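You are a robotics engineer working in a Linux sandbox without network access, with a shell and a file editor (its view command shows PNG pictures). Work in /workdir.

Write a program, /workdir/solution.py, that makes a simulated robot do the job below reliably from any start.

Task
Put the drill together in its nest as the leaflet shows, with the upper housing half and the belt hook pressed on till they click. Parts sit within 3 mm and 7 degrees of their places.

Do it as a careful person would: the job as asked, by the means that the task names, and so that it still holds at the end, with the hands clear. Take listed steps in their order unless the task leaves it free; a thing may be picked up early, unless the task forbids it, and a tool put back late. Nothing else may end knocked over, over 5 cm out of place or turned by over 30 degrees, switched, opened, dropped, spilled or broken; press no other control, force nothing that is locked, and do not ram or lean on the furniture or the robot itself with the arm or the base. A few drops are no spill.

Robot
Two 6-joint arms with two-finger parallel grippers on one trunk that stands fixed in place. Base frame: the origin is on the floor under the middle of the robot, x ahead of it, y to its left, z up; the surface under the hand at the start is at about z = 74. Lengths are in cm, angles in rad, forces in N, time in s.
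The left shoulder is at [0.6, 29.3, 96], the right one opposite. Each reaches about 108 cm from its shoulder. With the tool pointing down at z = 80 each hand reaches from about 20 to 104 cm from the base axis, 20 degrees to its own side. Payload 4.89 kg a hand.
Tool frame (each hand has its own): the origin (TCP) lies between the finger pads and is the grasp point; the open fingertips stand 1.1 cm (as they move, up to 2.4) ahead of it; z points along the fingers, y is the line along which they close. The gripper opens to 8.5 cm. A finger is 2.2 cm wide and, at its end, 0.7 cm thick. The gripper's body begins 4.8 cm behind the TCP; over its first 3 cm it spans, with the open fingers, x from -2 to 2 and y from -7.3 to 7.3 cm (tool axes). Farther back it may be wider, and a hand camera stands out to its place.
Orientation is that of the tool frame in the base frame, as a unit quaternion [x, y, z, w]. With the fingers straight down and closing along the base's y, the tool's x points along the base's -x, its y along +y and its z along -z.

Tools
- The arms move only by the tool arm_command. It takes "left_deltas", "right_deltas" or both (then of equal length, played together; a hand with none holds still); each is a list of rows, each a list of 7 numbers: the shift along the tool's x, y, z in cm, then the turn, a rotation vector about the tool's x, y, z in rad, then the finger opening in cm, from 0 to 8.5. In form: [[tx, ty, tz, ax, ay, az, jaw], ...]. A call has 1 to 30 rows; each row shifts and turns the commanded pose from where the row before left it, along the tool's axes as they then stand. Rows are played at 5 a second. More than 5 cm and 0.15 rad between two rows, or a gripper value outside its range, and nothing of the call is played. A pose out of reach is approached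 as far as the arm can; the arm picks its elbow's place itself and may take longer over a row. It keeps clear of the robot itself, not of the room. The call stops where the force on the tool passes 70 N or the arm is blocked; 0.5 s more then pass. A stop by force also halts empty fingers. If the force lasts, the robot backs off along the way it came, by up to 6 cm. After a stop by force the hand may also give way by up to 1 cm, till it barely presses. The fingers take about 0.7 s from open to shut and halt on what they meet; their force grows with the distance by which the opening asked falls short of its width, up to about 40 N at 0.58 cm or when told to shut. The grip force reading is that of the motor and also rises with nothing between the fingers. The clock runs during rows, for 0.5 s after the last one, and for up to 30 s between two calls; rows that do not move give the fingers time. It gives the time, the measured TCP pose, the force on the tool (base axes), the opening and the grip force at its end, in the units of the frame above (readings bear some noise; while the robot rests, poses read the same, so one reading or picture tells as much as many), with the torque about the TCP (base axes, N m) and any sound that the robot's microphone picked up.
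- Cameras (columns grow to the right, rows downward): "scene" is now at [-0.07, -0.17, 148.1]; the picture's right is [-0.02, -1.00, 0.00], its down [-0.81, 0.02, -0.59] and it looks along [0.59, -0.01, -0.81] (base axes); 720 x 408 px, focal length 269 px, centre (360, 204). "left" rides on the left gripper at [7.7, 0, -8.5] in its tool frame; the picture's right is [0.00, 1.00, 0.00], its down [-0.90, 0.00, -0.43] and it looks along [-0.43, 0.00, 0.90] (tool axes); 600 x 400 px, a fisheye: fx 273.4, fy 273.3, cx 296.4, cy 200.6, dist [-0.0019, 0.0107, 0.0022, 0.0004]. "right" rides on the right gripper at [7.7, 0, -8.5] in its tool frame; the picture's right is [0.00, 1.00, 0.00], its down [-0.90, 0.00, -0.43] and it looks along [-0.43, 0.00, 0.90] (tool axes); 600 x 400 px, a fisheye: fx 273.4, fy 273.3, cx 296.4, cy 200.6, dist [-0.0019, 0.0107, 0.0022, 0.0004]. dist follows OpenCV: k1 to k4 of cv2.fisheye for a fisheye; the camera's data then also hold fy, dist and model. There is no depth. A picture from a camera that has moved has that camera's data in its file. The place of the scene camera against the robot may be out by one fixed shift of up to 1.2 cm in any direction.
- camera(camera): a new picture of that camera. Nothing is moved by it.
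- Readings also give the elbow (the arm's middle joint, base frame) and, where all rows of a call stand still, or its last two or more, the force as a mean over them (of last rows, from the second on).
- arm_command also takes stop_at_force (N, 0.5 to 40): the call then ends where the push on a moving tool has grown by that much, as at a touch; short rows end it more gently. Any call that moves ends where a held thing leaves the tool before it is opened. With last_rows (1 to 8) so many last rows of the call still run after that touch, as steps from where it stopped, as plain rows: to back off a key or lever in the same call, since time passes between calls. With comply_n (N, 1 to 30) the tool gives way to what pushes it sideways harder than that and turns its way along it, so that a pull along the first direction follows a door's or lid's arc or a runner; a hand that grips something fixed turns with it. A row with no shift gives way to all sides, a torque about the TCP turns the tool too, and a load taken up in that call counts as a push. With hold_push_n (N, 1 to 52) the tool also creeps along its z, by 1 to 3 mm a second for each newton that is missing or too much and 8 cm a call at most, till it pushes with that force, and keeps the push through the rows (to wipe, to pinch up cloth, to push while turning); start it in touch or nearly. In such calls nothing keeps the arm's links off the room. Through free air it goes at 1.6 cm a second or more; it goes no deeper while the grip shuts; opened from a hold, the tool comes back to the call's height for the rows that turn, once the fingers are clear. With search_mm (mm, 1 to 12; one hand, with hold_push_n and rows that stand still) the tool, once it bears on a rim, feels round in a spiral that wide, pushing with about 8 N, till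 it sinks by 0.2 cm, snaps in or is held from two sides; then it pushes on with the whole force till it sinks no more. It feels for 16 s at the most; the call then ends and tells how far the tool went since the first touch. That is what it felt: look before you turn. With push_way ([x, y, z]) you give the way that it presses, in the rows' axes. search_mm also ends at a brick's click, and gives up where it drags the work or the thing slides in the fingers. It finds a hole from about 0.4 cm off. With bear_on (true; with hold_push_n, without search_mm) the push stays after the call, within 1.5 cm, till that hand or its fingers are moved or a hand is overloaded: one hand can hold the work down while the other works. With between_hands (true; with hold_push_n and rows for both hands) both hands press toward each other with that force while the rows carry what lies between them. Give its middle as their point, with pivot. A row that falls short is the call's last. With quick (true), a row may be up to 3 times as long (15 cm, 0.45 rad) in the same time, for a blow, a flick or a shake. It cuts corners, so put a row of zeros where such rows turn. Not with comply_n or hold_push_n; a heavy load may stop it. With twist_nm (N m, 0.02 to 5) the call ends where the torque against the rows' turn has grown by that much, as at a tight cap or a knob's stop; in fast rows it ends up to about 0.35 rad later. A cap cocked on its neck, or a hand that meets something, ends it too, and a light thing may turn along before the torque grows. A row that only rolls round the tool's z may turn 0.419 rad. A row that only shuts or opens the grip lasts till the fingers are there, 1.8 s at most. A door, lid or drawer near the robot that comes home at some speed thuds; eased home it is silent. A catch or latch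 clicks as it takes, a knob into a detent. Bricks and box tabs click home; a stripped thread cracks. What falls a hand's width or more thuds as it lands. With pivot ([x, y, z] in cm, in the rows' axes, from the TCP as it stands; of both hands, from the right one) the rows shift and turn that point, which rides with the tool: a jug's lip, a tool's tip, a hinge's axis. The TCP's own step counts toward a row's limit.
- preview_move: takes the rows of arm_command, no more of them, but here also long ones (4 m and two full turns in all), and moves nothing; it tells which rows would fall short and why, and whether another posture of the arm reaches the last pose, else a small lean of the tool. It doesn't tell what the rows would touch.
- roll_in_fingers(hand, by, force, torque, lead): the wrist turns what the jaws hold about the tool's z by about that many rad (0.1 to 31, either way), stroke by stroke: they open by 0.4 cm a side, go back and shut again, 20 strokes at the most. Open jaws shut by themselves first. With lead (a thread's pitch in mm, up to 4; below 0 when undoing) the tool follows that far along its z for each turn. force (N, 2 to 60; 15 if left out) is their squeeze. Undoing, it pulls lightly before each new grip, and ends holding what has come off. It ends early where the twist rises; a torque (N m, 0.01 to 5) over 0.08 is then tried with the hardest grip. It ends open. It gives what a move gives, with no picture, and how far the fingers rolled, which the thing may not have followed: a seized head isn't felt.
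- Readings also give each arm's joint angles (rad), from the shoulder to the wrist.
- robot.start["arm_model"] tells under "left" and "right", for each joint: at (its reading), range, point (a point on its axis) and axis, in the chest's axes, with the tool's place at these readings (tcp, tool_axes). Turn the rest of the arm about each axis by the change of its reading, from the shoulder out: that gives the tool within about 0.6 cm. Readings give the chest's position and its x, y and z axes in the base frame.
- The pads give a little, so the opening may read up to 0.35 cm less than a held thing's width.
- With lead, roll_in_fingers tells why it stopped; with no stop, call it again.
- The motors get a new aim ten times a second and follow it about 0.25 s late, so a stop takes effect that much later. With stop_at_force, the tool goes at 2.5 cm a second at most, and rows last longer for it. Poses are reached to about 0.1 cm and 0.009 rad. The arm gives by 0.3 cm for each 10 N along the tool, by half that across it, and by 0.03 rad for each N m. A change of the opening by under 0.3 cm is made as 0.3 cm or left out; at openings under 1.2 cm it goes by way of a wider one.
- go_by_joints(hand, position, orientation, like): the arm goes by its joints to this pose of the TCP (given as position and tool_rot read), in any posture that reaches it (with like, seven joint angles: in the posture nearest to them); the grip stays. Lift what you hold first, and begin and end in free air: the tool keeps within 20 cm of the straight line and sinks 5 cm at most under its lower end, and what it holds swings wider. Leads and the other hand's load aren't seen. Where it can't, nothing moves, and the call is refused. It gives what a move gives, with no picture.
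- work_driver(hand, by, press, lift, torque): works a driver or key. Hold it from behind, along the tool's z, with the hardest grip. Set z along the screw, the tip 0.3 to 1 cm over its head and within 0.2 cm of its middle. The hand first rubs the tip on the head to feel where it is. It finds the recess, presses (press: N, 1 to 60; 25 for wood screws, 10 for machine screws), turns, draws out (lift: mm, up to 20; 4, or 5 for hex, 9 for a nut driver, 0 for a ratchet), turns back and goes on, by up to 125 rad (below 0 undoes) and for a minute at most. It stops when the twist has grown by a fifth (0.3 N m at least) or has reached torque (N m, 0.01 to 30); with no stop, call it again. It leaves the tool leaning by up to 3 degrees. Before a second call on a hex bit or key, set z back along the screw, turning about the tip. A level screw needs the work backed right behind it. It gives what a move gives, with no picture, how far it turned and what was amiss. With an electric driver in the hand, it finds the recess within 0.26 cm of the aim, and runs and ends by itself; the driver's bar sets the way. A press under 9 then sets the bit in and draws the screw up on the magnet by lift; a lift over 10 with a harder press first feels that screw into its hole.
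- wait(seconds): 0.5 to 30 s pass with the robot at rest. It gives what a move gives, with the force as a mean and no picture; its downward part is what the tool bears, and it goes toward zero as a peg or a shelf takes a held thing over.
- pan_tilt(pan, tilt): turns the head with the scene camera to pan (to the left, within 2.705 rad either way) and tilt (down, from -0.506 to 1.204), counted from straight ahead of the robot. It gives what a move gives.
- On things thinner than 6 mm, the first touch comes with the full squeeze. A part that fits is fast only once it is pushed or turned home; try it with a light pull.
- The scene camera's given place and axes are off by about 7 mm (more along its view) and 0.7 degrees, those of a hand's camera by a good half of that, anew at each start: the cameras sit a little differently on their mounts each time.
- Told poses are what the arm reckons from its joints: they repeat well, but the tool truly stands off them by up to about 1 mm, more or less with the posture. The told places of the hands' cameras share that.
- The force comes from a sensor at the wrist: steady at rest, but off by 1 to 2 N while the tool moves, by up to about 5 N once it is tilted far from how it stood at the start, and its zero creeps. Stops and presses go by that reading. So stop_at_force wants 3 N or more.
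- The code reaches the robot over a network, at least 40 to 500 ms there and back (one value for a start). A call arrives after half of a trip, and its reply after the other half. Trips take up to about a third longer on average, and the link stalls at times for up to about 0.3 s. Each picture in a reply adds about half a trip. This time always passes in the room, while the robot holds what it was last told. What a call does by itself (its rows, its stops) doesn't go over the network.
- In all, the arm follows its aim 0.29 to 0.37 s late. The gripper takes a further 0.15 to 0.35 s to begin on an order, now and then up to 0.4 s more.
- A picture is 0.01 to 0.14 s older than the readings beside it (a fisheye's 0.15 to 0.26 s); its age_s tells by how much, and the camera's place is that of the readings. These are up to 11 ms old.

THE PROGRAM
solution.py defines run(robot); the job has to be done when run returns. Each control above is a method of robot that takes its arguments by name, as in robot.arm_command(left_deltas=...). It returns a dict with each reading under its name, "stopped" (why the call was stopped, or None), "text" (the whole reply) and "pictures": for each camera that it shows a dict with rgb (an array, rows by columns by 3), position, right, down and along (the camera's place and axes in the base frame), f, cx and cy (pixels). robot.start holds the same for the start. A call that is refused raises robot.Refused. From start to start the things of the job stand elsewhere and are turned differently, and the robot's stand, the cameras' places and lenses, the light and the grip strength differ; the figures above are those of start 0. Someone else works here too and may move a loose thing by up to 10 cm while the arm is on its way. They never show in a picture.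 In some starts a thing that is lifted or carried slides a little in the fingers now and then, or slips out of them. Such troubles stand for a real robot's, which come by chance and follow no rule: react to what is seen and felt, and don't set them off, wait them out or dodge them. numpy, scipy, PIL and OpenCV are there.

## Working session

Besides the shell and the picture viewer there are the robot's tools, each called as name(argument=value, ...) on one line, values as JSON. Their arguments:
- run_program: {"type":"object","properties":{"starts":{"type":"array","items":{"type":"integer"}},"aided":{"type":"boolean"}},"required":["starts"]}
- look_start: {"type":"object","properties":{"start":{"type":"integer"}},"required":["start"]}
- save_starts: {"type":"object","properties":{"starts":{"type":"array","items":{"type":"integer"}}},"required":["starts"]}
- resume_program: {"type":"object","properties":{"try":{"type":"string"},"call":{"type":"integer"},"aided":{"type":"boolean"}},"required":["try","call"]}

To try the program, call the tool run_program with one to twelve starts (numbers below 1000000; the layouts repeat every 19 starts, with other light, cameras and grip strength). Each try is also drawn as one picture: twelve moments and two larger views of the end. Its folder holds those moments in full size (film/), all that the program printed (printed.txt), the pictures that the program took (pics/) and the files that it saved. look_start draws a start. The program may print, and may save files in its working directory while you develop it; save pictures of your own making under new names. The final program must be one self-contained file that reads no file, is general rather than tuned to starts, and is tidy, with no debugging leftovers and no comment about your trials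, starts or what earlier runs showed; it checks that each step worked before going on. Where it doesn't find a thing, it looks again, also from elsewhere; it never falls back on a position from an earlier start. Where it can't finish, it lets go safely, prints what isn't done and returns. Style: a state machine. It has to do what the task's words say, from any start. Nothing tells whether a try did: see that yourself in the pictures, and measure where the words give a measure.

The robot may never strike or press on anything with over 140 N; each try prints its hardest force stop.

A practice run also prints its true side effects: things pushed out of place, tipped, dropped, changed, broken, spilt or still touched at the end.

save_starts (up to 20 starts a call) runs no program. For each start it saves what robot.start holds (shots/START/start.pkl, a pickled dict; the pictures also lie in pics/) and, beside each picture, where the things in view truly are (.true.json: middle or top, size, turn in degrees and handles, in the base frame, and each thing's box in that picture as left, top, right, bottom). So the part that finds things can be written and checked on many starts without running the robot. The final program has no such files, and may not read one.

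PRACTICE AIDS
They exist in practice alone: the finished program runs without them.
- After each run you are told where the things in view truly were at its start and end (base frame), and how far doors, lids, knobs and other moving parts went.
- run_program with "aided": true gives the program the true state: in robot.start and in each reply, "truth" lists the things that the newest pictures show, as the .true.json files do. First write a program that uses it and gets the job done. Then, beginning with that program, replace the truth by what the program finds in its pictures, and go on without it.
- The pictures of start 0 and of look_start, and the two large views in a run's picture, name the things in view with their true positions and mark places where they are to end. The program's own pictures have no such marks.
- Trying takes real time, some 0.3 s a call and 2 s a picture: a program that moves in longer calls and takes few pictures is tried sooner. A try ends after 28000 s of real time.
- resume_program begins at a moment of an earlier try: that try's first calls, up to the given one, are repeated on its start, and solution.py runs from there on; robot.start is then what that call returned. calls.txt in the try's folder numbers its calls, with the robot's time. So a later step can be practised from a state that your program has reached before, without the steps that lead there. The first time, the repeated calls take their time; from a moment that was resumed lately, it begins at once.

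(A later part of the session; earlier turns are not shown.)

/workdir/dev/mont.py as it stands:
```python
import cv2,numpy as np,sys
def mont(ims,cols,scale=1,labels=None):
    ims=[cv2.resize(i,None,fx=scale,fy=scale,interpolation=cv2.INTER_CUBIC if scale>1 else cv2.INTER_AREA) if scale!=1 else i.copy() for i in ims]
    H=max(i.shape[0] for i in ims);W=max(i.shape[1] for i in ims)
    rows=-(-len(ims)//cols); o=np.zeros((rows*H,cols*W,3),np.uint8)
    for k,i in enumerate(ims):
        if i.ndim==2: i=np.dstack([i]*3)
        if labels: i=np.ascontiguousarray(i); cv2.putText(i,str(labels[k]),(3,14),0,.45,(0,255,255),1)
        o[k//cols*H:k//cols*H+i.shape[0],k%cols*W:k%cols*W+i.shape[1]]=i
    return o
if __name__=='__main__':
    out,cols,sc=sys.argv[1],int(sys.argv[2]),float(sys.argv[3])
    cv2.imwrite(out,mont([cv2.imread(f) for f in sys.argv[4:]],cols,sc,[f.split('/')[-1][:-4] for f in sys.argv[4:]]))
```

```bash
cd /workdir; cat src/a_geometry.py src/b_models.py src/c_vision.py
```

```text
import functools
import itertools

import cv2
import numpy as np
from scipy.spatial.transform import Rotation

# ----------------------------------------------------------------------------
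# Geometry. Lengths are in cm; a pose is a 4 x 4 matrix.
# ----------------------------------------------------------------------------

UP = np.array([0.0, 0.0, 1.0])


def unit(v):
    v = np.asarray(v, float)
    return v / (np.linalg.norm(v, axis=-1, keepdims=True) + 1e-12)


def pose_of(position=(0, 0, 0), rotation=None):
    pose = np.eye(4)
    pose[:3, 3] = position
    if rotation is not None:
        pose[:3, :3] = rotation
    return pose


def shift(x=0.0, y=0.0, z=0.0):
    return pose_of((x, y, z))


def turn(axis, degrees):
    """The turn about a coordinate axis ("x", "y" or "z") as a pose."""
    i = "xyz".index(axis)
    j, k = (i + 1) % 3, (i + 2) % 3
    cos, sin = np.cos(np.radians(degrees)), np.sin(np.radians(degrees))
    pose = np.eye(4)
    pose[j, j], pose[j, k], pose[k, j], pose[k, k] = cos, -sin, sin, cos
    return pose


def spin(vector):
    return Rotation.from_rotvec(vector).as_matrix()


def inverse(pose):
    return np.linalg.inv(pose)


def carry(pose, points):
    """The points moved by a pose, or by each of a stack of poses."""
    points = np.asarray(points, float)
    if pose.ndim == 2:
        return points @ pose[:3, :3].T + pose[:3, 3]
    return points @ pose[:, :3, :3].transpose(0, 2, 1) + pose[:, None, :3, 3]


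def nudged(pose, step):
    """The pose shifted by step[:3] and turned about its origin by step[3:]."""
    return pose_of(pose[:3, 3] + step[:3], spin(step[3:]) @ pose[:3, :3])


def step_between(old, new):
    """The step that nudges one pose into another."""
    change = Rotation.from_matrix(new[:3, :3] @ old[:3, :3].T)
    return np.r_[new[:3, 3] - old[:3, 3], change.as_rotvec()]


def apart(a, b):
    """The distance and the angle in degrees between two poses."""
    step = step_between(a, b)
    return np.linalg.norm(step[:3]), np.degrees(np.linalg.norm(step[3:]))


def heading(vector):
    return np.degrees(np.arctan2(vector[1], vector[0]))


def leeway(xy, z, tilt, yaw):
    """Standard deviations of a step, with the angles given in degrees."""
    return np.r_[xy, xy, z, np.radians([tilt, tilt, yaw])]


# ----------------------------------------------------------------------------
# Shapes: unions of convex solids, with the edges and colours that they show.
# ----------------------------------------------------------------------------

class Solid:
    """A convex solid between two rings of corners."""

    def __init__(self, low, high, colour, smooth=False, shown=True):
        low, high = np.array(low, float), np.array(high, float)
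        self.colour, self.shown = colour, shown
        self.corners = np.vstack([low, high])
        count = len(low)
        self.faces = [low, high] + [
            np.array([low[i - 1], low[i], high[i], high[i - 1]]) for i in range(count)]
        middle = self.corners.mean(0)
        normals = unit([np.cross(f, np.roll(f, -1, 0)).sum(0) for f in self.faces])
        centres = np.array([f.mean(0) for f in self.faces])
        self.normals = normals * np.sign(((centres - middle) * normals).sum(1))[:, None]
        self.offsets = (centres * self.normals).sum(1)
        self.edges = []
        for i in range(count):
            side, beside = self.normals[2 + i], self.normals[2 + (i + 1) % count]
            self.edges += [(low[i - 1], low[i], self.normals[0], side, False),
                           (high[i - 1], high[i], self.normals[1], side, False),
                           (low[i], high[i], side, beside, smooth)]


def prism(outline, start, end, colour, axis=2, **kind):
    """A convex outline drawn out along a coordinate axis."""
    outline = np.array(outline, float)
    return Solid(np.insert(outline, axis, start, 1), np.insert(outline, axis, end, 1),
                 colour, **kind)


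def rectangle(xs, ys):
    return [(xs[0], ys[0]), (xs[1], ys[0]), (xs[1], ys[1]), (xs[0], ys[1])]


def box(xs, ys, zs, colour, **kind):
    return prism(rectangle(xs, ys), *zs, colour, **kind)


def about(half, middle=0.0):
    return middle - half, middle + half


def circle(radius, middle=(0, 0), count=16):
    angles = (np.arange(count) + 0.5) * 2 * np.pi / count
    return np.c_[np.cos(angles), np.sin(angles)] * radius + middle


def cone(xs, radii, colour, middle=(0, 0), **kind):
    """A round piece along the x axis."""
    rings = [np.insert(circle(r, middle, 24), 0, x, 1) for x, r in zip(xs, radii)]
    return Solid(*rings, colour, smooth=True, **kind)


def line(points, z=None, closed=False, facing=UP):
    """Edges along a line that is seen from one side."""
    points = np.array(points, float)
    if z is not None:
        points = np.insert(points, 2, z, 1)
    facing = np.array(facing, float)
    ends = np.roll(points, -1, 0)
    pairs = list(zip(points, ends))[:None if closed else -1]
    return [(a, b, facing, facing, False) for a, b in pairs]


class Shape:
    """Solids and further lines, sampled into edge points and surface points."""

    def __init__(self, solids, lines=(), spacing=0.2, patch=None):
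        self.solids = solids
        most = max(len(s.offsets) for s in solids)
        self.planes = np.zeros((len(solids), most, 4))
        self.planes[:, :, 3] = -1e3
        for planes, solid in zip(self.planes, solids):
            planes[:len(solid.offsets)] = np.c_[solid.normals, -solid.offsets]
        self.corners = np.vstack([s.corners for s in solids])
        self.low, self.high = self.corners.min(0), self.corners.max(0)
        self.radius = np.linalg.norm(self.corners, axis=1).max()
        self.colours = sorted({s.colour for s in solids})
        self._sample_edges(lines, spacing)
        self._sample_surface(patch or 1.5 * spacing)

    def depths(self, points):
        """How far each point is outside each solid (below 0: inside)."""
        flat = self.planes.reshape(-1, 4)
        heights = points @ flat[:, :3].T + flat[:, 3]
        return heights.reshape(len(points), *self.planes.shape[:2]).max(2)

    def _sample_edges(self, lines, spacing):
        edges = [(*e, i) for i, s in enumerate(self.solids) if s.shown for e in s.edges]
        edges += [(*e, -1) for e in lines]
        starts, ends, first, second, smooth, owner = map(np.array, zip(*edges))
        self.segments = np.stack([starts, ends], 1)
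        lengths = np.linalg.norm(ends - starts, axis=1)
        counts = np.round(lengths / spacing).astype(int).clip(1)
        index = np.repeat(np.arange(len(edges)), counts)
        share = np.concatenate([(np.arange(n) + 0.5) / n for n in counts])
        points = starts[index] + share[:, None] * (ends - starts)[index]
        bare = self.depths(points + 0.02 * unit(first + second)[index]).min(1) > 0
        keep = (bare | (owner[index] < 0)) & (lengths[index] > 0.12)
        self.index, self.share, self.points = index[keep], share[keep], points[keep]
        self.tangents = unit(ends - starts)[self.index]
        self.first, self.second = first[self.index], second[self.index]
        self.smooth, self.owner = smooth[self.index], owner[self.index]

    def _sample_surface(self, patch):
        rows = []
        for solid in self.solids:
            for face, normal in zip(solid.faces, solid.normals):
                sides = np.roll(face, -1, 0) - face
                along = unit(sides[np.linalg.norm(sides, axis=1).argmax()])
                axes = np.array([along, np.cross(normal, along)])
                flat = (face - face[0]) @ axes.T
                low, size = flat.min(0), np.ptp(flat, axis=0)
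                counts = np.round(size / patch).astype(int).clip(1)
                cells = np.indices(counts).reshape(2, -1).T + 0.5
                points = face[0] + (low + cells * size / counts) @ axes
                within = (points @ solid.normals.T - solid.offsets).max(1) < 0.01
                rows += [(*p, *normal, size.prod() / counts.prod(),
                          self.colours.index(solid.colour)) for p in points[within]]
        rows = np.array(rows)
        rows = rows[self.depths(rows[:, :3] + 0.005 * rows[:, 3:6]).min(1) > 0]
        self.skin, self.skin_normals = rows[:, :3], rows[:, 3:6]
        self.skin_areas, self.skin_colours = rows[:, 6], rows[:, 7].astype(int)

    def hides(self, points, eye, margin=0.0):
        """Which points a solid hides from the eye, all in the shape's frame."""
        if not len(points):
            return np.zeros(0, bool)
        flat = self.planes.reshape(-1, 4).astype(np.float32)
        near = points.astype(np.float32) @ flat[:, :3].T + (flat[:, 3] + 0.015 - margin)
        far = np.float32(eye) @ flat[:, :3].T + (flat[:, 3] + 0.015 - margin)
        slope = near - far
        crossing = near / np.where(abs(slope) < 1e-6, 1e-6, slope)
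        size = (len(points), *self.planes.shape[:2])
        enter = np.where(near > 0, np.where(far > 0, 2, crossing), 0).reshape(size).max(2)
        leave = np.where(far > 0, crossing, 1).reshape(size).min(2)
        return (enter < leave).any(1)

    def edges_seen(self, eye):
        """The indices of the edge points that show from the eye."""
        sight = unit(eye - self.points)
        a, b = (sight * self.first).sum(1), (sight * self.second).sum(1)
        seen = np.flatnonzero(np.where(self.smooth, a * b < 0, np.maximum(a, b) > 0.03))
        solid = self.owner[seen] >= 0
        hidden = np.zeros(len(seen), bool)
        hidden[solid] = self.hides(self.points[seen[solid]], eye)
        hidden[~solid] = self.hides(self.points[seen[~solid]], eye, -0.12)
        return seen[~hidden]

    def skin_seen(self, eye):
        """The surface points that show from the eye: indices and apparent areas."""
        facing = (unit(eye - self.skin) * self.skin_normals).sum(1)
        seen = np.flatnonzero(facing > 0.1)
        seen = seen[~self.hides(self.skin[seen] + 0.01 * self.skin_normals[seen], eye)]
        return seen, facing[seen] * self.skin_areas[seen]


def finger_reach(opening):
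    """How far the fingertips stand ahead of the TCP; they swing out as they close."""
    return np.sqrt(5.7 ** 2 - (opening / 2 - 0.5) ** 2) - 3.25


def hand_solids(opening):
    half, tip = opening / 2, finger_reach(opening)
    solids = [prism([(-3.4, -12), (-4.2, -7.5), (-2.2, -4.7), (2.2, -4.7), (4.2, -7.5), (3.4, -12)],
                    -2.1, 2.1, "black", axis=0)]
    for s in (-1, 1):
        solids += [
            box(about(1.1), sorted((s * half, s * (half + 0.7))), (tip - 3.75, tip), "black"),
            prism([(s * (half + 0.7), tip - 0.5), (s * (half + 1.35), tip - 0.7),
                   (s * (half + 1.5), tip - 3.75), (s * (half + 0.7), tip - 3.75)], -0.8, 0.8, "black", axis=0),
            prism([(s * (half + 0.2), tip - 3.7), (s * (half + 1.4), tip - 3.4), (s * 2.2, -7.2),
                   (s * 0.7, -7.2)], -2, 2, "black", axis=0),
            prism([(s * (half + 1.0), tip - 3.7), (s * (half + 3.0), tip - 3.8), (s * 7.0, -8),
                   (s * 5.2, -8)], -1.6, 1.6, "black", axis=0)]
    return solids


# ----------------------------------------------------------------------------
# Pictures, and fitting shapes to their edges.
# ----------------------------------------------------------------------------

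CAMERA_IN_TOOL = pose_of((7.7, 0, -8.5), np.array(
    [[0, 1, 0], unit([-0.9022, 0, -0.4313]), unit([-0.4313, 0, 0.9022])]).T)
OPPONENT = np.float32([[0.33, 0.34, 0.33], [0.6, -0.6, 0], [0.3, 0.3, -0.6]])


class Mount:
    """Where a hand's camera truly sits, relative to where it is told to be."""

    def __init__(self):
        self.pose = np.eye(4)


class View:
    """One picture of a hand's fisheye camera."""

    def __init__(self, picture, mount, opening):
        self.rgb, self.mount, self.opening = picture["rgb"], mount, opening
        u, _, vt = np.linalg.svd(np.array([picture[k] for k in ("right", "down", "along")]))
        self.told = pose_of(picture["position"], (u @ vt).T)
        self.tool = self.told @ inverse(CAMERA_IN_TOOL)
        self.focal = np.array([picture["f"], picture.get("fy", picture["f"])])
        self.centre = np.array([picture["cx"], picture["cy"]])
        self.distortion = np.array(picture.get("dist", np.zeros(4)), float)
        self.load = None
        self.cache = {}

    @property
    def camera(self):
        return self.told @ self.mount.pose

    @property
    def eye(self):
        return self.camera[:3, 3]

    def image_of(self, local):
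        """The pixels of points given in the camera's frame."""
        off_axis = np.hypot(local[..., 0], local[..., 1]) + 1e-9
        angle = np.arctan2(off_axis, local[..., 2])
        k, square = self.distortion, angle * angle
        bent = angle * (1 + square * (k[0] + square * (k[1] + square * (k[2] + square * k[3]))))
        return local[..., :2] * (bent / off_axis)[..., None] * self.focal + self.centre

    def pixels(self, points):
        return self.image_of(carry(inverse(self.camera), points))

    def rays(self, pixels):
        flat = (np.asarray(pixels, float) - self.centre) / self.focal
        bent = np.linalg.norm(flat, axis=-1, keepdims=True) + 1e-9
        angle, k = bent, self.distortion
        for _ in range(6):
            square = angle * angle
            angle = bent / (1 + square * (k[0] + square * (k[1] + square * (k[2] + square * k[3]))))
        local = np.concatenate([flat / bent * np.sin(angle), np.cos(angle)], -1)
        return local @ self.camera[:3, :3].T

    @staticmethod
    def sample(image, pixels, blend=cv2.INTER_LINEAR):
        """The image's values at an array of pixels; 0 outside the image."""
        flat = pixels.reshape(-1, 2).astype(np.float32)
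        count = len(flat)
        grid = np.zeros((count // 512 + 1, 512, 2), np.float32)
        grid.reshape(-1, 2)[:count] = flat
        values = cv2.remap(image, grid, None, blend)
        return values.reshape(-1, *image.shape[2:])[:count].reshape(pixels.shape[:-1] + image.shape[2:])

    def remembered(self, key, make):
        if key not in self.cache:
            self.cache[key] = make()
        return self.cache[key]

    def lit(self):
        """The mask of pixels within the lens's circle."""
        def make():
            mask = np.zeros(self.rgb.shape[:2], np.uint8)
            cv2.circle(mask, tuple(int(c) for c in self.centre), 296, 1, -1)
            mask[:2] = mask[-2:] = mask[:, :2] = mask[:, -2:] = 0
            return mask
        return self.remembered("lit", make)

    def outline(self, solids, pose, grow):
        """The mask of pixels that the solids cover."""
        mask = np.zeros(self.rgb.shape[:2], np.uint8)
        for solid in solids:
            ends = np.array([e[:2] for e in solid.edges])
            points = np.concatenate([ends[:, 0] + t * (ends[:, 1] - ends[:, 0]) for t in (0, 0.5, 1)])
            pixels = self.pixels(carry(pose, points)).clip(-2000, 2000)
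            cv2.fillConvexPoly(mask, cv2.convexHull(np.int32(pixels * 8)), 1, shift=3)
        return cv2.dilate(mask, np.ones((2 * grow + 1,) * 2, np.uint8))

    def free(self):
        """The mask of pixels that the hand does not cover."""
        def make():
            return self.lit() & (1 - self.outline(hand_solids(self.opening), self.tool, 2))
        return self.remembered(("free", self.mount.pose.round(2).tobytes()), make)

    def gradients(self, blur):
        """The gradients of brightness and of two colour differences, along u and v."""
        def make():
            image = cv2.GaussianBlur(self.rgb.astype(np.float32) @ OPPONENT.T, (0, 0), blur)
            return [cv2.Scharr(image, -1, *way) / 32 for way in ((1, 0), (0, 1))]
        return self.remembered(("gradients", blur), make)

    def edge_strength(self, pixels, normals, blur):
        """How strong an edge across the given normals is at the pixels."""
        gu, gv = (self.sample(g, pixels) for g in self.gradients(blur))
        nu, nv = normals[..., :1].astype(np.float32), normals[..., 1:].astype(np.float32)
        across, along = gu * nu + gv * nv, gv * nu - gu * nv
        return np.sqrt((across * across - along * along).sum(-1).clip(0))


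class Body:
    """A shape at a pose in the base frame, or in the tool frame if it is held."""

    def __init__(self, shape, pose, held=False, name=None):
        self.shape, self.pose, self.held, self.name = shape, np.array(pose), held, name

    def pose_in(self, view):
        return view.tool @ self.pose if self.held else self.pose

    @property
    def position(self):
        return self.pose[:3, 3]


def unhidden(view, points, others):
    """Which points in the base frame none of the other bodies hides in the view."""
    clear = np.ones(len(points), bool)
    eye = view.eye
    sight = unit(points - eye)
    for other in others:
        pose = other.pose_in(view)
        towards = pose[:3, 3] - eye
        near = clear & (np.linalg.norm(np.cross(sight, towards), axis=1) < other.shape.radius)
        if near.any():
            back = inverse(pose)
            clear[near] = ~other.shape.hides(carry(back, points[near]), carry(back, eye))
    return clear


def edges_in_view(view, body, others=(), mask=None):
    """The indices of the body's edge points that the view shows."""
    pose = body.pose_in(view)
    seen = body.shape.edges_seen(carry(inverse(pose), view.eye))
    points = carry(pose, body.shape.points[seen])
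    mask = view.free() if mask is None else mask
    inside = view.sample(mask, view.pixels(points), cv2.INTER_NEAREST) > 0
    seen, points = seen[inside], points[inside]
    return seen[unhidden(view, points, [o for o in others if o is not body])]


def edge_geometry(view, pose, shape, seen):
    """For edge points: their places, pixels, normals in the picture, and the
    gradient in space of their pixel along that normal."""
    points = carry(pose, shape.points[seen])
    moved = view.pixels(points + np.vstack([np.zeros(3), 0.01 * np.eye(3)])[:, None])
    slopes = (moved[1:] - moved[0]) / 0.01
    tangents = np.einsum("nk,knj->nj", shape.tangents[seen] @ pose[:3, :3].T, slopes)
    normals = unit(tangents)[:, ::-1] * [1, -1]
    return points, moved[0], normals, np.einsum("knj,nj->nk", slopes, normals)


def edge_offsets(view, pixels, normals, reach):
    """How far along each normal the likeliest edge lies, and how sure that is."""
    blur = 0.7 if reach < 5 else 1.2
    step = max(0.5, reach / 12)
    along = np.arange(-reach - step, reach + 1.5 * step, step)
    strength = view.edge_strength(pixels[:, None] + along[:, None] * normals[:, None],
                                  normals[:, None], blur)
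    before, middle, after = strength[:, :-2], strength[:, 1:-1], strength[:, 2:]
    peak = (middle >= before) & (middle > after)
    merit = peak * middle / (middle + 12) * np.exp(-(along[1:-1] / reach) ** 2)
    best = merit.argmax(1)
    rows = np.arange(len(best))
    a, b, c = before[rows, best], middle[rows, best], after[rows, best]
    offsets = along[1:-1][best] + step * 0.5 * (a - c) / np.minimum(a - 2 * b + c, -1e-6)
    return offsets, peak[rows, best] * b * b / (b * b + 25)


def fit(views, bodies, leeways, reaches=(4, 3, 2, 2, 1.5), others=(), mounts=(), priors=None):
    """Move the bodies, and the given camera mounts, till their edges lie on those in
    the views. leeways and priors tell how far each body may be from which pose."""
    priors = priors or [b.pose.copy() for b in bodies]
    spread = np.concatenate(list(leeways) + [leeway(0.6, 0.6, 0.7, 0.7)] * len(mounts))
    stiffness = 1 / np.maximum(spread, 1e-5) ** 2
    seen = {}
    for round_, reach in enumerate(reaches):
        rows, misses, weights = [], [], []
        for (i, body), (j, view) in itertools.product(enumerate(bodies), enumerate(views)):
            if round_ % 3 == 0:
                seen[i, j] = edges_in_view(view, body, list(others) + list(bodies))
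            if len(seen[i, j]) < 4:
                continue
            pose = body.pose_in(view)
            points, pixels, normals, slopes = edge_geometry(view, pose, body.shape, seen[i, j])
            offsets, sure = edge_offsets(view, pixels, normals, reach)
            row = np.zeros((len(points), len(spread)))
            frame = view.tool[:3, :3] if body.held else np.eye(3)
            row[:, 6 * i:6 * i + 6] = np.c_[slopes @ frame, np.cross(points - pose[:3, 3], slopes) @ frame]
            if view.mount in mounts:
                k = 6 * (len(bodies) + list(mounts).index(view.mount))
                frame = view.told[:3, :3]
                row[:, k:k + 6] = -np.c_[slopes @ frame, np.cross(points - view.eye, slopes) @ frame]
            rows.append(row)
            misses.append(offsets)
            weights.append(sure * 0.5)
        if not rows:
            return
        rows, misses, weights = np.vstack(rows), np.concatenate(misses), np.concatenate(weights)
        drift = np.concatenate([step_between(p, b.pose) for p, b in zip(priors, bodies)]
                               + [step_between(np.eye(4), m.pose) for m in mounts])
        step = np.zeros(len(spread))
        for scale in (0.7 * reach, 0.4 * reach, 0.3 * reach):
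            weight = weights / (1 + ((misses - rows @ step) / scale) ** 2) ** 2
            step = np.linalg.solve((rows.T * weight) @ rows + np.diag(stiffness),
                                   rows.T @ (weight * misses) - stiffness * drift)
        for thing, change in zip(list(bodies) + list(mounts), step.reshape(-1, 6)):
            thing.pose = nudged(thing.pose, change)
```

```bash
cd /workdir; cat dev/lib.py dev/x_base.py dev/m_small.py; cat v/survey.txt | head -60
```

```text
import sys,pickle,glob,json,os
sys.path.insert(0,'/workdir/dev')
for _f in sorted(glob.glob('/workdir/src/*.py')): exec(compile(open(_f).read(),_f,'exec'))
from mont import mont
np.set_printoptions(precision=3,suppress=True,linewidth=160)
def load(f,ba=True):
    L=pickle.load(open(f'/workdir/runs/{f}/log.pkl','rb')); M={'left':Mount(),'right':Mount()}
    V=[]
    for l in L:
        v=View(l['pic'],M[l['hand']],l['w']); v.tag=l['tag']; v.truth={t['name']:t for t in l['truth'] or []}; v.l=l; V.append(v)
    if os.path.exists(f'/workdir/runs/{f}/mount.pkl'): V[0].mount.pose=pickle.load(open(f'/workdir/runs/{f}/mount.pkl','rb'))
    elif ba and os.path.exists(f'/workdir/runs/{f}/ba.pkl'):
        x=pickle.load(open(f'/workdir/runs/{f}/ba.pkl','rb'))[0]
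        if np.linalg.norm(x[:3])<1: V[0].mount.pose=pose_of(x[:3],spin(x[3:]))
    return V
def gam(i,g=.7): return (255*(i/255.)**g).astype(np.uint8)
def overlay(view,bodies,sc=3,crop=None,others=(),g=.7,size=None,mask=None,dots=True):
    im=gam(view.rgb,g)[...,::-1]
    if crop is not None:
        c,r=crop; c=np.asarray(c); px=view.pixels(c); rp=int(r*273/np.linalg.norm(c-view.eye))+1; x0,y0=int(px[0])-rp,int(px[1])-rp
        if size: sc=size/(2*rp)
        im=cv2.warpAffine(im,np.array([[sc,0,-x0*sc+(sc-1)/2],[0,sc,-y0*sc+(sc-1)/2]]),(int(round(2*rp*sc)),)*2,flags=cv2.INTER_CUBIC)
    else: x0=y0=0; im=cv2.resize(im,None,fx=sc,fy=sc,interpolation=cv2.INTER_CUBIC)
    im=np.ascontiguousarray(im)
    for k,b in enumerate(bodies):
        s=edges_in_view(view,b,list(others)+list(bodies),mask)
        for p in (view.pixels(carry(b.pose_in(view),b.shape.points[s]))-[x0,y0])*sc+(sc-1)/2:
            cv2.circle(im,(int(p[0]*16),int(p[1]*16)),12 if sc>2 else 6,[(255,0,255),(0,255,0),(255,255,0),(0,0,255)][k%4],-1,shift=4)
    return im
def fitparams(make,th,groups,reaches=(4,3,2,1.5,1.5),mounts=(),sig=.3,fixed=(),lens=False,verbose=True,mask=None):
    """make(th)->Shape ; groups: list of (views, body, leeway, others). Optimises shape parameters, poses, mounts."""
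    th=dict(th); names=[k for k in th if k not in fixed]; th0=dict(th); nb=len(groups); pri=[g[1].pose.copy() for g in groups]
    spread=np.concatenate([g[2] for g in groups]+[leeway(.6,.6,.7,.7)]*len(mounts)+[np.full(len(names),sig)]+([np.array([3,3,3,.02])] if lens else []))
    K=1/np.maximum(spread,1e-5)**2; k0=6*(nb+len(mounts)); tot=np.zeros(4)
    for reach in reaches:
        sh=make(th); dS=[(make({**th,n:th[n]+1e-3}).segments-sh.segments)/1e-3 for n in names]
        dP=np.array([d[sh.index,0]*(1-sh.share[:,None])+d[sh.index,1]*sh.share[:,None] for d in dS]).reshape(len(names),len(sh.index),3)
        R=[];Mi=[];W=[]
        for i,(views,b,_,others) in enumerate(groups):
            b.shape=sh
            for v in views:
                s=edges_in_view(v,b,others,mask(v) if mask else None)
                if len(s)<4: continue
                pose=b.pose_in(v); pts,px,n,sl=edge_geometry(v,pose,sh,s); off,sure=edge_offsets(v,px,n,reach)
                row=np.zeros((len(s),len(spread))); fr=v.tool[:3,:3] if b.held else np.eye(3)
                row[:,6*i:6*i+6]=np.c_[sl@fr,np.cross(pts-pose[:3,3],sl)@fr]
                if v.mount in mounts:
                    k=6*(nb+list(mounts).index(v.mount)); fr=v.told[:3,:3]; row[:,k:k+6]=-np.c_[sl@fr,np.cross(pts-v.eye,sl)@fr]
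                row[:,k0:k0+len(names)]=np.einsum('pnk,nk->np',dP[:,s],sl@pose[:3,:3])
                if lens:
                    d=px-v.centre; row[:,-4:]=np.c_[n,(d*n).sum(1)/273,(d*n).sum(1)*(d**2).sum(1)/273**2]
                R.append(row);Mi.append(off);W.append(sure*.5)
        R=np.vstack(R);Mi=np.concatenate(Mi);W=np.concatenate(W)
        drift=np.concatenate([step_between(p,g[1].pose) for p,g in zip(pri,groups)]+[step_between(np.eye(4),m.pose) for m in mounts]+[np.array([th[n]-th0[n] for n in names])]+([tot] if lens else []))
        st=np.zeros(len(spread))
        for sc in (.7*reach,.4*reach,.3*reach):
            w=W/(1+((Mi-R@st)/sc)**2)**2; H=(R.T*w)@R+np.diag(K); st=np.linalg.solve(H,R.T@(w*Mi)-K*drift)
        for t,c in zip([g[1] for g in groups]+list(mounts),st[:k0].reshape(-1,6)): t.pose=nudged(t.pose,c)
        for n,d in zip(names,st[k0:]): th[n]+=d
        if lens:
            tot+=st[-4:]
            for v in {id(v):v for g in groups for v in g[0]}.values(): v.centre=v.centre+st[-4:-2]; v.focal=v.focal+st[-2]; v.distortion=v.distortion+[st[-1],0,0,0]
    sh=make(th)
    for g in groups: g[1].shape=sh
    if verbose:
        sd=np.sqrt(np.diag(np.linalg.inv(H)))[k0:]
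        print('res',np.median(abs(Mi[W>.3])).round(2),'n',len(Mi),'lens',tot if lens else '')
        print(', '.join(f"{n}={th[n]:.2f}"+('?' if e>.03 else '') for n,e in zip(names,sd)))
        for g in groups: print(' pose',g[1].pose[:3,3],Rotation.from_matrix(g[1].pose[:3,:3]).as_euler('xyz',degrees=True))
        for m in mounts: print(' mount',m.pose[:3,3],np.degrees(step_between(np.eye(4),m.pose)[3:]))
    return th
import numpy as np, cv2, pickle, os, time
from scipy.spatial.transform import Rotation as Rot
def Rz(a): return Rot.from_euler('z',a,degrees=True).as_matrix()
def Ry(a): return Rot.from_euler('y',a,degrees=True).as_matrix()
def Rx(a): return Rot.from_euler('x',a,degrees=True).as_matrix()
DOWN=np.diag([-1.,1,-1])
CAM_P=np.array([7.7,0,-8.5]); CAM_R=np.array([[0,1,0],[-.9022,0,-.4313],[-.4313,0,.9022]]).T
class Bot:
    def __init__(s,robot):
        s.r=robot; s.last=robot.start; s.cmd={}; s.jaw={}; s.log=[]
        for h in('left','right'):
            s.cmd[h]=s.pose(h); s.jaw[h]=8.5
    def pose(s,h):
        return np.array(s.last[h+'_position'],float),Rot.from_quat(s.last[h+'_tool_rot']).as_matrix()
    def rows(s,h,p,R,jaw,step=4.5,astep=.14):
        p0,R0=s.cmd[h]; rv=Rot.from_matrix(R0.T@R).as_rotvec()
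        n=int(max(1,np.ceil(np.linalg.norm(p-p0)/step),np.ceil(np.linalg.norm(rv)/astep)))
        out=[]
        for i in range(n):
            Ri=R0@Rot.from_rotvec(rv*i/n).as_matrix()
            out.append([*(Ri.T@(p-p0)/n),*(rv/n),jaw])
        return [[float(v) for v in r] for r in out]
    def move(s,h,p,R=None,jaw=None,step=4.5,**kw):
        p=np.array(p,float); R=s.cmd[h][1] if R is None else R
        if jaw is not None: s.jaw[h]=jaw
        rows=s.rows(h,p,R,s.jaw[h],step)+[[0,0,0,0,0,0,s.jaw[h]]]*2
        for i in range(0,len(rows),30):
            s.last=s.r.arm_command(**{h+'_deltas':rows[i:i+30]},**kw)
            if s.last['stopped']: print('STOP',s.last['stopped']); s.cmd[h]=s.pose(h); return s.last
        s.cmd[h]=(p,R)
        e=np.linalg.norm(s.pose(h)[0]-p)
        if e>.3: print('short',h,p,e); s.cmd[h]=s.pose(h)
        return s.last
    def cam_at(s,h,c,target,up=(-1,0,0),jaw=None):
        z=np.array(target,float)-c; z/=np.linalg.norm(z); y=-np.array(up,float); y-=z*(y@z); y/=np.linalg.norm(y); x=np.cross(y,z)
        R=np.array([x,y,z]).T@CAM_R.T
        return s.move(h,np.array(c)-R@CAM_P,R,jaw)
    def snap(s,h,tag=''):
        r=s.r.camera(camera=h); s.last={**s.last,**r}
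        s.log.append(dict(tag=tag,hand=h,pic=r['pictures'][h],truth=r.get('truth'),pose=s.pose(h) if h!='scene' else None,w=s.last.get(h+'_grip_width')))
        return r
    def dump(s,name='log.pkl'): pickle.dump(s.log,open(name,'wb'))

    def orbit(s,h,t,yaws,dz=5.,tilt=0,tag='',dx=0):
        for y in yaws:
            R=Rz(y)@Ry(tilt)@DOWN
            s.yawto(h,np.array(t)-R@np.array([dx,0,dz]),y,tilt); s.snap(h,tag)
    def yawto(s,h,p,y,tilt=0):
        R0=s.cmd[h][1]; y0=np.degrees(np.arctan2(-R0[0,1],R0[1,1]))
        if abs(y-y0)>150: s.move(h,(s.cmd[h][0]+p)/2,Rz((y+y0)/2)@Ry(tilt)@DOWN)
        s.move(h,p,Rz(y)@Ry(tilt)@DOWN)
from lib import *
V8=load('007_start8'); V0=load('006_start0'); V2=load('005_start2'); V6=load('007_start6'); V12=load('007_start12')
def rounded(xs,ys,c):
    (a,b),(p,q)=xs,ys; return [(a+c,p),(b-c,p),(b,p+c),(b,q-c),(b-c,q),(a+c,q),(a,q-c),(a,p+c)]
def grp(V,name,R=None,off=(0,0,0),tag=None,lee=None):
    vs=[v for v in V if v.tag==(tag or name)]; t=vs[0].truth[name]
    P=pose_of(np.add(t['centre'],off))@(turn('z',t['yaw']) if R is None else R)
    return (vs,Body(None,P),lee if lee is not None else leeway(.1,.001,.01,1.),[])
ims=[]
def show(G,r,idx):
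    for g,i in idx: ims.append(overlay(G[g][0][i],[G[g][1]],crop=(G[g][1].position,r),size=360))
def trig(t):
    return Shape([box((-2.25,t['bx']),about(t['by']),(-t['bz'],t['bz']),'black'),box((t['p0'],t['p1']),(t['p2'],t['p3']),(t['bz'],t['bz']+.03),'metal'),
      box((t['bx'],t['r0']),(t['s0'],t['s1']),about(t['sz']),'metal'),prism(rounded((t['r0'],t['r1']),(t['r2'],t['r3']),t['rc']),-t['rz'],t['rz'],'red',smooth=True)],spacing=.1)
G=[grp(V2,'speed trigger')]
fitparams(trig,dict(bx=-.2,by=1.35,bz=.92,p0=-1.9,p1=-.5,p2=-1.05,p3=.35,s0=.15,s1=.75,sz=.3,r0=1.25,r1=2.25,r2=-.9,r3=1.3,rc=.3,rz=.7),G,reaches=(5,4,3,2,2,1.5)); show(G,3,[(0,i) for i in (0,1,3,5,7)])
def ctrl(t):
    return Shape([box(about(t['x']),about(t['y']),(-.9,t['g']),'green'),box(about(t['hx']),about(t['hy']),(t['g'],t['h']),'metal')]+[box(about(t['hx']),about(t['f'],k*t['pitch']+t['o']),(t['h'],t['top']),'metal') for k in range(-3,4)],spacing=.1)
G=[grp(V8,'motor controller',tag='nest')]; G[0]=([v for v in G[0][0] if np.linalg.norm(v.eye-G[0][1].position)<22],)+G[0][1:]
G+=[grp(V2,'motor controller',turn('z',-109)@turn('x',12),lee=leeway(.1,.1,4,2))]
fitparams(ctrl,dict(x=1,y=1.7,g=-.3,hx=.95,hy=1.6,h=0,f=.08,pitch=.5,o=0,top=.9),G,reaches=(3,3,2,2,2,1.5)); show(G,2.5,[(1,0),(1,1),(1,5),(1,7),(0,0)])
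def term(t):
    return Shape([box(about(t['x']),about(t['y']),about(t['z']),'blue')]+[box(about(t['w'],k*t['p']+t['o']),(-t['y']-.01,-t['y']),(t['z0'],t['z1']),'gold') for k in (-1.5,-.5,.5,1.5)],spacing=.1)
G=[grp(V2,'terminal block',turn('z',-71)@turn('x',-90))]
fitparams(term,dict(x=1.8,y=.62,z=1.4,w=.1,p=.8,o=0,z0=-1,z1=1),G,reaches=(4,3,2,2,2,1.5)); show(G,2.7,[(0,0),(0,3)])
def lamp(t):
    return Shape([box(about(t['x']),about(t['y']),about(t['z']),'white'),box((t['x'],t['x']+.01),(t['y0'],t['y1']),(t['z0'],t['z1']),'yellow')],spacing=.1)
G=[grp(V2,'lamp module',turn('z',-4)@turn('y',-90)@turn('x',90),lee=leeway(.1,.001,.01,3))]
G[0][1].pose=pose_of(G[0][1].position)@turn('z',-94)@turn('y',-90)
fitparams(lamp,dict(x=.55,y=.7,z=.95,y0=-.3,y1=.3,z0=-.3,z1=.3),G,reaches=(4,3,2,2,2,1.5)); show(G,1.6,[(0,0),(0,3),(0,7)])
def sel(t):
    return Shape([box(about(t['x']),(-.45,t['y']),about(t['z']),'ember'),box((t['a'],t['b']),(t['y'],t['y1']),(t['z0'],t['z1']),'ember')],spacing=.1)
G=[grp(V2,'gear selector'),grp(V8,'gear selector',tag='tray')]
fitparams(sel,dict(x=1.2,y=0,z=.9,a=-.6,b=.6,y1=.45,z0=-.3,z1=.3),G,reaches=(4,3,2,2,2,1.5)); show(G,1.8,[(0,0),(0,1),(0,3),(0,6),(0,7)])
def bar(t):
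    return Shape([box(about(t['x']),about(t['y']),about(t['z']),'green'),box((t['a'],t['b']),(t['c'],t['d']),(t['z0'],t['z1']),'green'),box(about(t['hx']),about(t['hy']),(-2.8,t['hz']),'cream')],spacing=.1)
G=[grp(V8,'reversing bar',tag='bar')]; G[0]=(G[0][0]+[v for v in V8 if v.tag=='tray'],)+G[0][1:]
fitparams(bar,dict(x=.55,y=.35,z=2.8,a=-.75,b=.75,c=-.45,d=.45,z0=-.6,z1=.6,hx=.8,hy=.6,hz=-1.3),G,reaches=(4,3,2,2,2,1.5)); show(G,3,[(0,i) for i in range(5)])
def hook(t):
    P=[(t['c1'],t['z0']),(t['a'],t['z0']),(t['b'],t['zb']),(t['c'],t['zb']),(t['d'],t['zd'])]
    S=[box(about(t['x']),(t['c0'],t['c1']),(-.7,t['top']),'black')]
    S+=[prism([a,b,(b[0],b[1]-.08),(a[0],a[1]-.08)],-t['w'],t['w'],'metal',axis=0) for a,b in zip(P,P[1:])]
    return Shape(S,spacing=.1)
G=[grp(V0,'belt hook')]
fitparams(hook,dict(x=.85,c0=-2.2,c1=-.7,top=.7,z0=.6,a=1.3,b=2.4,zb=-.1,c=2.7,d=3.7,zd=.4,w=.75),G,reaches=(6,5,4,3,2,2,2,1.5)); show(G,4,[(0,i) for i in (0,2,3,8,10)])
cv2.imwrite('v/a.png',mont(ims,5))
== 0 [55.74, 6.35, 109.09] [54.0, -41.58, 107.11] [-0.019, 0.937] [-0.01, 0.02, 95.99]
   scene [-1.000e-01 -2.000e-01  1.481e+02] [ 0.59 -0.01 -0.81] 269.4 None 360.0 204.0 None (408, 720, 3)
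   right [ 46.4 -41.5 115.6] [ 0.43 -0.   -0.9 ] 273.4 273.3 296.4 200.6 [-0.0019  0.0107  0.0022  0.0004] (400, 600, 3)
   left [ 48.1   6.2 117.6] [ 0.43  0.   -0.9 ] 273.4 273.3 296.4 200.6 [-0.0019  0.0107  0.0022  0.0004] (400, 600, 3)
      lower housing half [59.4, 13.0, 76.3] [12.4, 20.2, 4.5] -90.0 0 [74.0, 78.5] 
      drive unit [49.8, -16.3, 77.2] [19.4, 5.1, 5.1] -21.0 12 [73.3, 81.0] 
      speed trigger [62.7, -53.9, 74.9] [4.5, 2.7, 1.9] -33.0 0 [74.0, 75.9] 
      motor controller [43.0, -45.5, 74.9] [2.0, 3.4, 1.8] 87.0 0 [74.0, 75.8] 
      terminal block [45.0, -37.9, 75.4] [3.6, 1.3, 2.8] -113.0 0 [74.0, 76.8] 
      lamp module [65.2, -15.5, 75.7] [1.1, 1.4, 1.9] 62.0 0 [74.8, 76.7] 
      gear selector [62.1, -34.9, 74.9] [2.4, 0.9, 1.8] -101.0 0 [74.0, 75.8] 
      reversing bar [51.5, -48.5, 77.4] [1.5, 0.9, 5.6] -90.0 0 [74.6, 80.2] 
      upper housing half [57.6, 33.5, 76.3] [12.4, 20.0, 4.6] -169.0 0 [74.0, 78.7] 
      belt hook [43.9, 22.6, 74.7] [1.7, 5.7, 1.4] -178.0 0 [74.0, 75.4] 
== 1 [53.2, 31.13, 106.16] [66.12, -28.05, 104.94] None [0.02, 0.0, 96.0]
   scene [ -6.  -33.1 206.7] [ 0.62  0.47 -0.63] 279.9 None 360.0 204.0 None (408, 720, 3)
   right [ 58.5 -28.  113.4] [ 0.43  0.   -0.9 ] 273.4 273.3 296.4 200.6 [-0.0019  0.0107  0.0022  0.0004] (400, 600, 3)
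   left [ 45.6  31.  114.6] [ 0.43  0.   -0.9 ] 273.4 273.3 296.4 200.6 [-0.0019  0.0107  0.0022  0.0004] (400, 600, 3)
      lower housing half [79.4, 28.0, 76.3] [12.4, 20.2, 4.5] -90.0 0 [74.0, 78.5] 
      drive unit [70.6, -3.4, 77.3] [19.4, 5.1, 5.1] -176.0 3 [74.3, 80.3] 
      speed trigger [84.8, -5.5, 75.7] [4.5, 2.7, 1.9] 128.0 0 [74.8, 76.7] 
      motor controller [69.0, -11.6, 75.5] [2.0, 3.4, 1.8] -51.0 0 [74.6, 76.4] 
      terminal block [81.2, -18.3, 74.6] [3.6, 1.3, 2.8] 69.0 90 [74.0, 75.3] 
      lamp module [82.0, 9.4, 75.7] [1.1, 1.4, 1.9] 35.0 0 [74.8, 76.7] 
      gear selector [77.1, -20.6, 75.1] [2.4, 0.9, 1.8] -6.0 90 [74.6, 75.5] 
      reversing bar [71.5, -33.5, 77.4] [1.5, 0.9, 5.6] -90.0 0 [74.6, 80.2] 
      upper housing half [83.8, 47.6, 76.3] [12.4, 20.0, 4.6] -119.0 0 [74.0, 78.7] 
      belt hook [58.6, 16.8, 74.7] [1.7, 5.7, 1.4] 10.0 0 [74.0, 75.4] 
== 2 [57.78, 24.42, 104.31] [55.94, -22.39, 101.56] None [0.01, 0.0, 95.98]
   scene [-194.1 -153.4  214. ] [ 0.73  0.62 -0.3 ] 560.5 None 360.0 204.0 None (408, 720, 3)
   right [ 48.3 -22.3 110.1] [ 0.43  0.   -0.9 ] 273.4 273.3 296.4 200.6 [-0.0019  0.0107  0.0022  0.0004] (400, 600, 3)
   left [ 50.2  24.4 112.8] [ 0.43  0.   -0.9 ] 273.4 273.3 296.4 200.6 [-0.0019  0.0107  0.0022  0.0004] (400, 600, 3)
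      lower housing half [59.4, 28.0, 76.3] [12.4, 20.2, 4.5] -90.0 0 [74.0, 78.5] 
      drive unit [53.2, 1.1, 77.3] [19.4, 5.1, 5.1] 6.0 3 [74.3, 80.3] 
      speed trigger [41.2, -9.7, 74.9] [4.5, 2.7, 1.9] 0.0 0 [74.0, 75.9] 
      motor controller [47.3, -30.5, 75.2] [2.0, 3.4, 1.8] -109.0 12 [74.0, 76.5] 
      terminal block [61.3, -16.7, 74.6] [3.6, 1.3, 2.8] -71.0 90 [74.0, 75.3] 
      lamp module [64.9, -34.7, 74.5] [1.1, 1.4, 1.9] -94.0 90 [74.0, 75.1] 
      gear selector [81.2, -23.4, 74.9] [2.4, 0.9, 1.8] 10.0 0 [74.0, 75.8] 
      reversing bar [51.5, -33.5, 77.4] [1.5, 0.9, 5.6] -90.0 0 [74.6, 80.2] 
      upper housing half [65.1, 54.3, 76.3] [12.4, 20.0, 4.6] 141.0 0 [74.0, 78.7] 
      belt hook [47.9, 47.6, 74.7] [1.7, 5.7, 1.4] 113.0 0 [74.0, 75.4] 
      leaflet [82.4, 5.4, 87.3] [42.0, 19.3, 26.5] -87.0 0 [74.0, 100.5] 
== 3 [55.74, 28.22, 103.79] [59.84, -10.29, 108.68] None [-0.0, 0.03, 96.03]
   scene [ -91.5 -145.4  196.6] [ 0.64  0.7  -0.33] 560.5 None 360.0 204.0 None (408, 720, 3)
   right [ 52.1 -10.4 117.2] [ 0.43  0.   -0.9 ] 273.4 273.3 296.4 200.6 [-0.0019  0.0107  0.0022  0.0004] (400, 600, 3)
   left [ 48.   28.3 112.3] [ 0.43  0.   -0.9 ] 273.4 273.3 296.4 200.6 [-0.0019  0.0107  0.0022  0.0004] (400, 600, 3)
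      lower housing half [74.4, 28.0, 76.3] [12.4, 20.2, 4.5] -90.0 0 [74.0, 78.5] 
      drive unit [71.3, -6.3, 77.3] [19.4, 5.1, 5.1] 88.0 3 [74.2, 80.3] 
      speed trigger [55.1, -0.4, 74.9] [4.5, 2.7, 1.9] -175.0 0 [74.0, 75.9] 
      motor controller [53.7, -14.5, 74.9] [2.0, 3.4, 1.8] -100.0 0 [74.0, 75.8] 
      terminal block [86.9, -8.6, 75.4] [3.6, 1.3, 2.8] -138.0 0 [74.0, 76.8] 
      lamp module [85.4, -18.5, 75.5] [1.1, 1.4, 1.9] 64.0 0 [74.6, 76.5] 
      gear selector [64.3, -12.0, 75.5] [2.4, 0.9, 1.8] -174.0 0 [74.6, 76.4] 
      reversing bar [66.5, -33.5, 77.4] [1.5, 0.9, 5.6] -90.0 0 [74.6, 80.2] 
      upper housing half [71.2, 52.8, 76.3] [12.4, 20.0, 4.6] -75.0 0 [74.0, 78.7] 
      belt hook [88.6, 13.3, 74.7] [1.7, 5.7, 1.4] -20.0 0 [74.0, 75.4] 
== 4 [53.01, 18.24, 102.21] [50.72, -32.04, 105.27] None [-0.0, -0.01, 95.98]
   scene [ -15.3 -270.1  185.4] [ 0.31  0.91 -0.26] 560.5 None 360.0 204.0 None (408, 720, 3)
   right [ 43.1 -32.2 113.8] [ 0.43  0.   -0.9 ] 273.4 273.3 296.4 200.6 [-0.0019  0.0107  0.0022  0.0004] (400, 600, 3)
```

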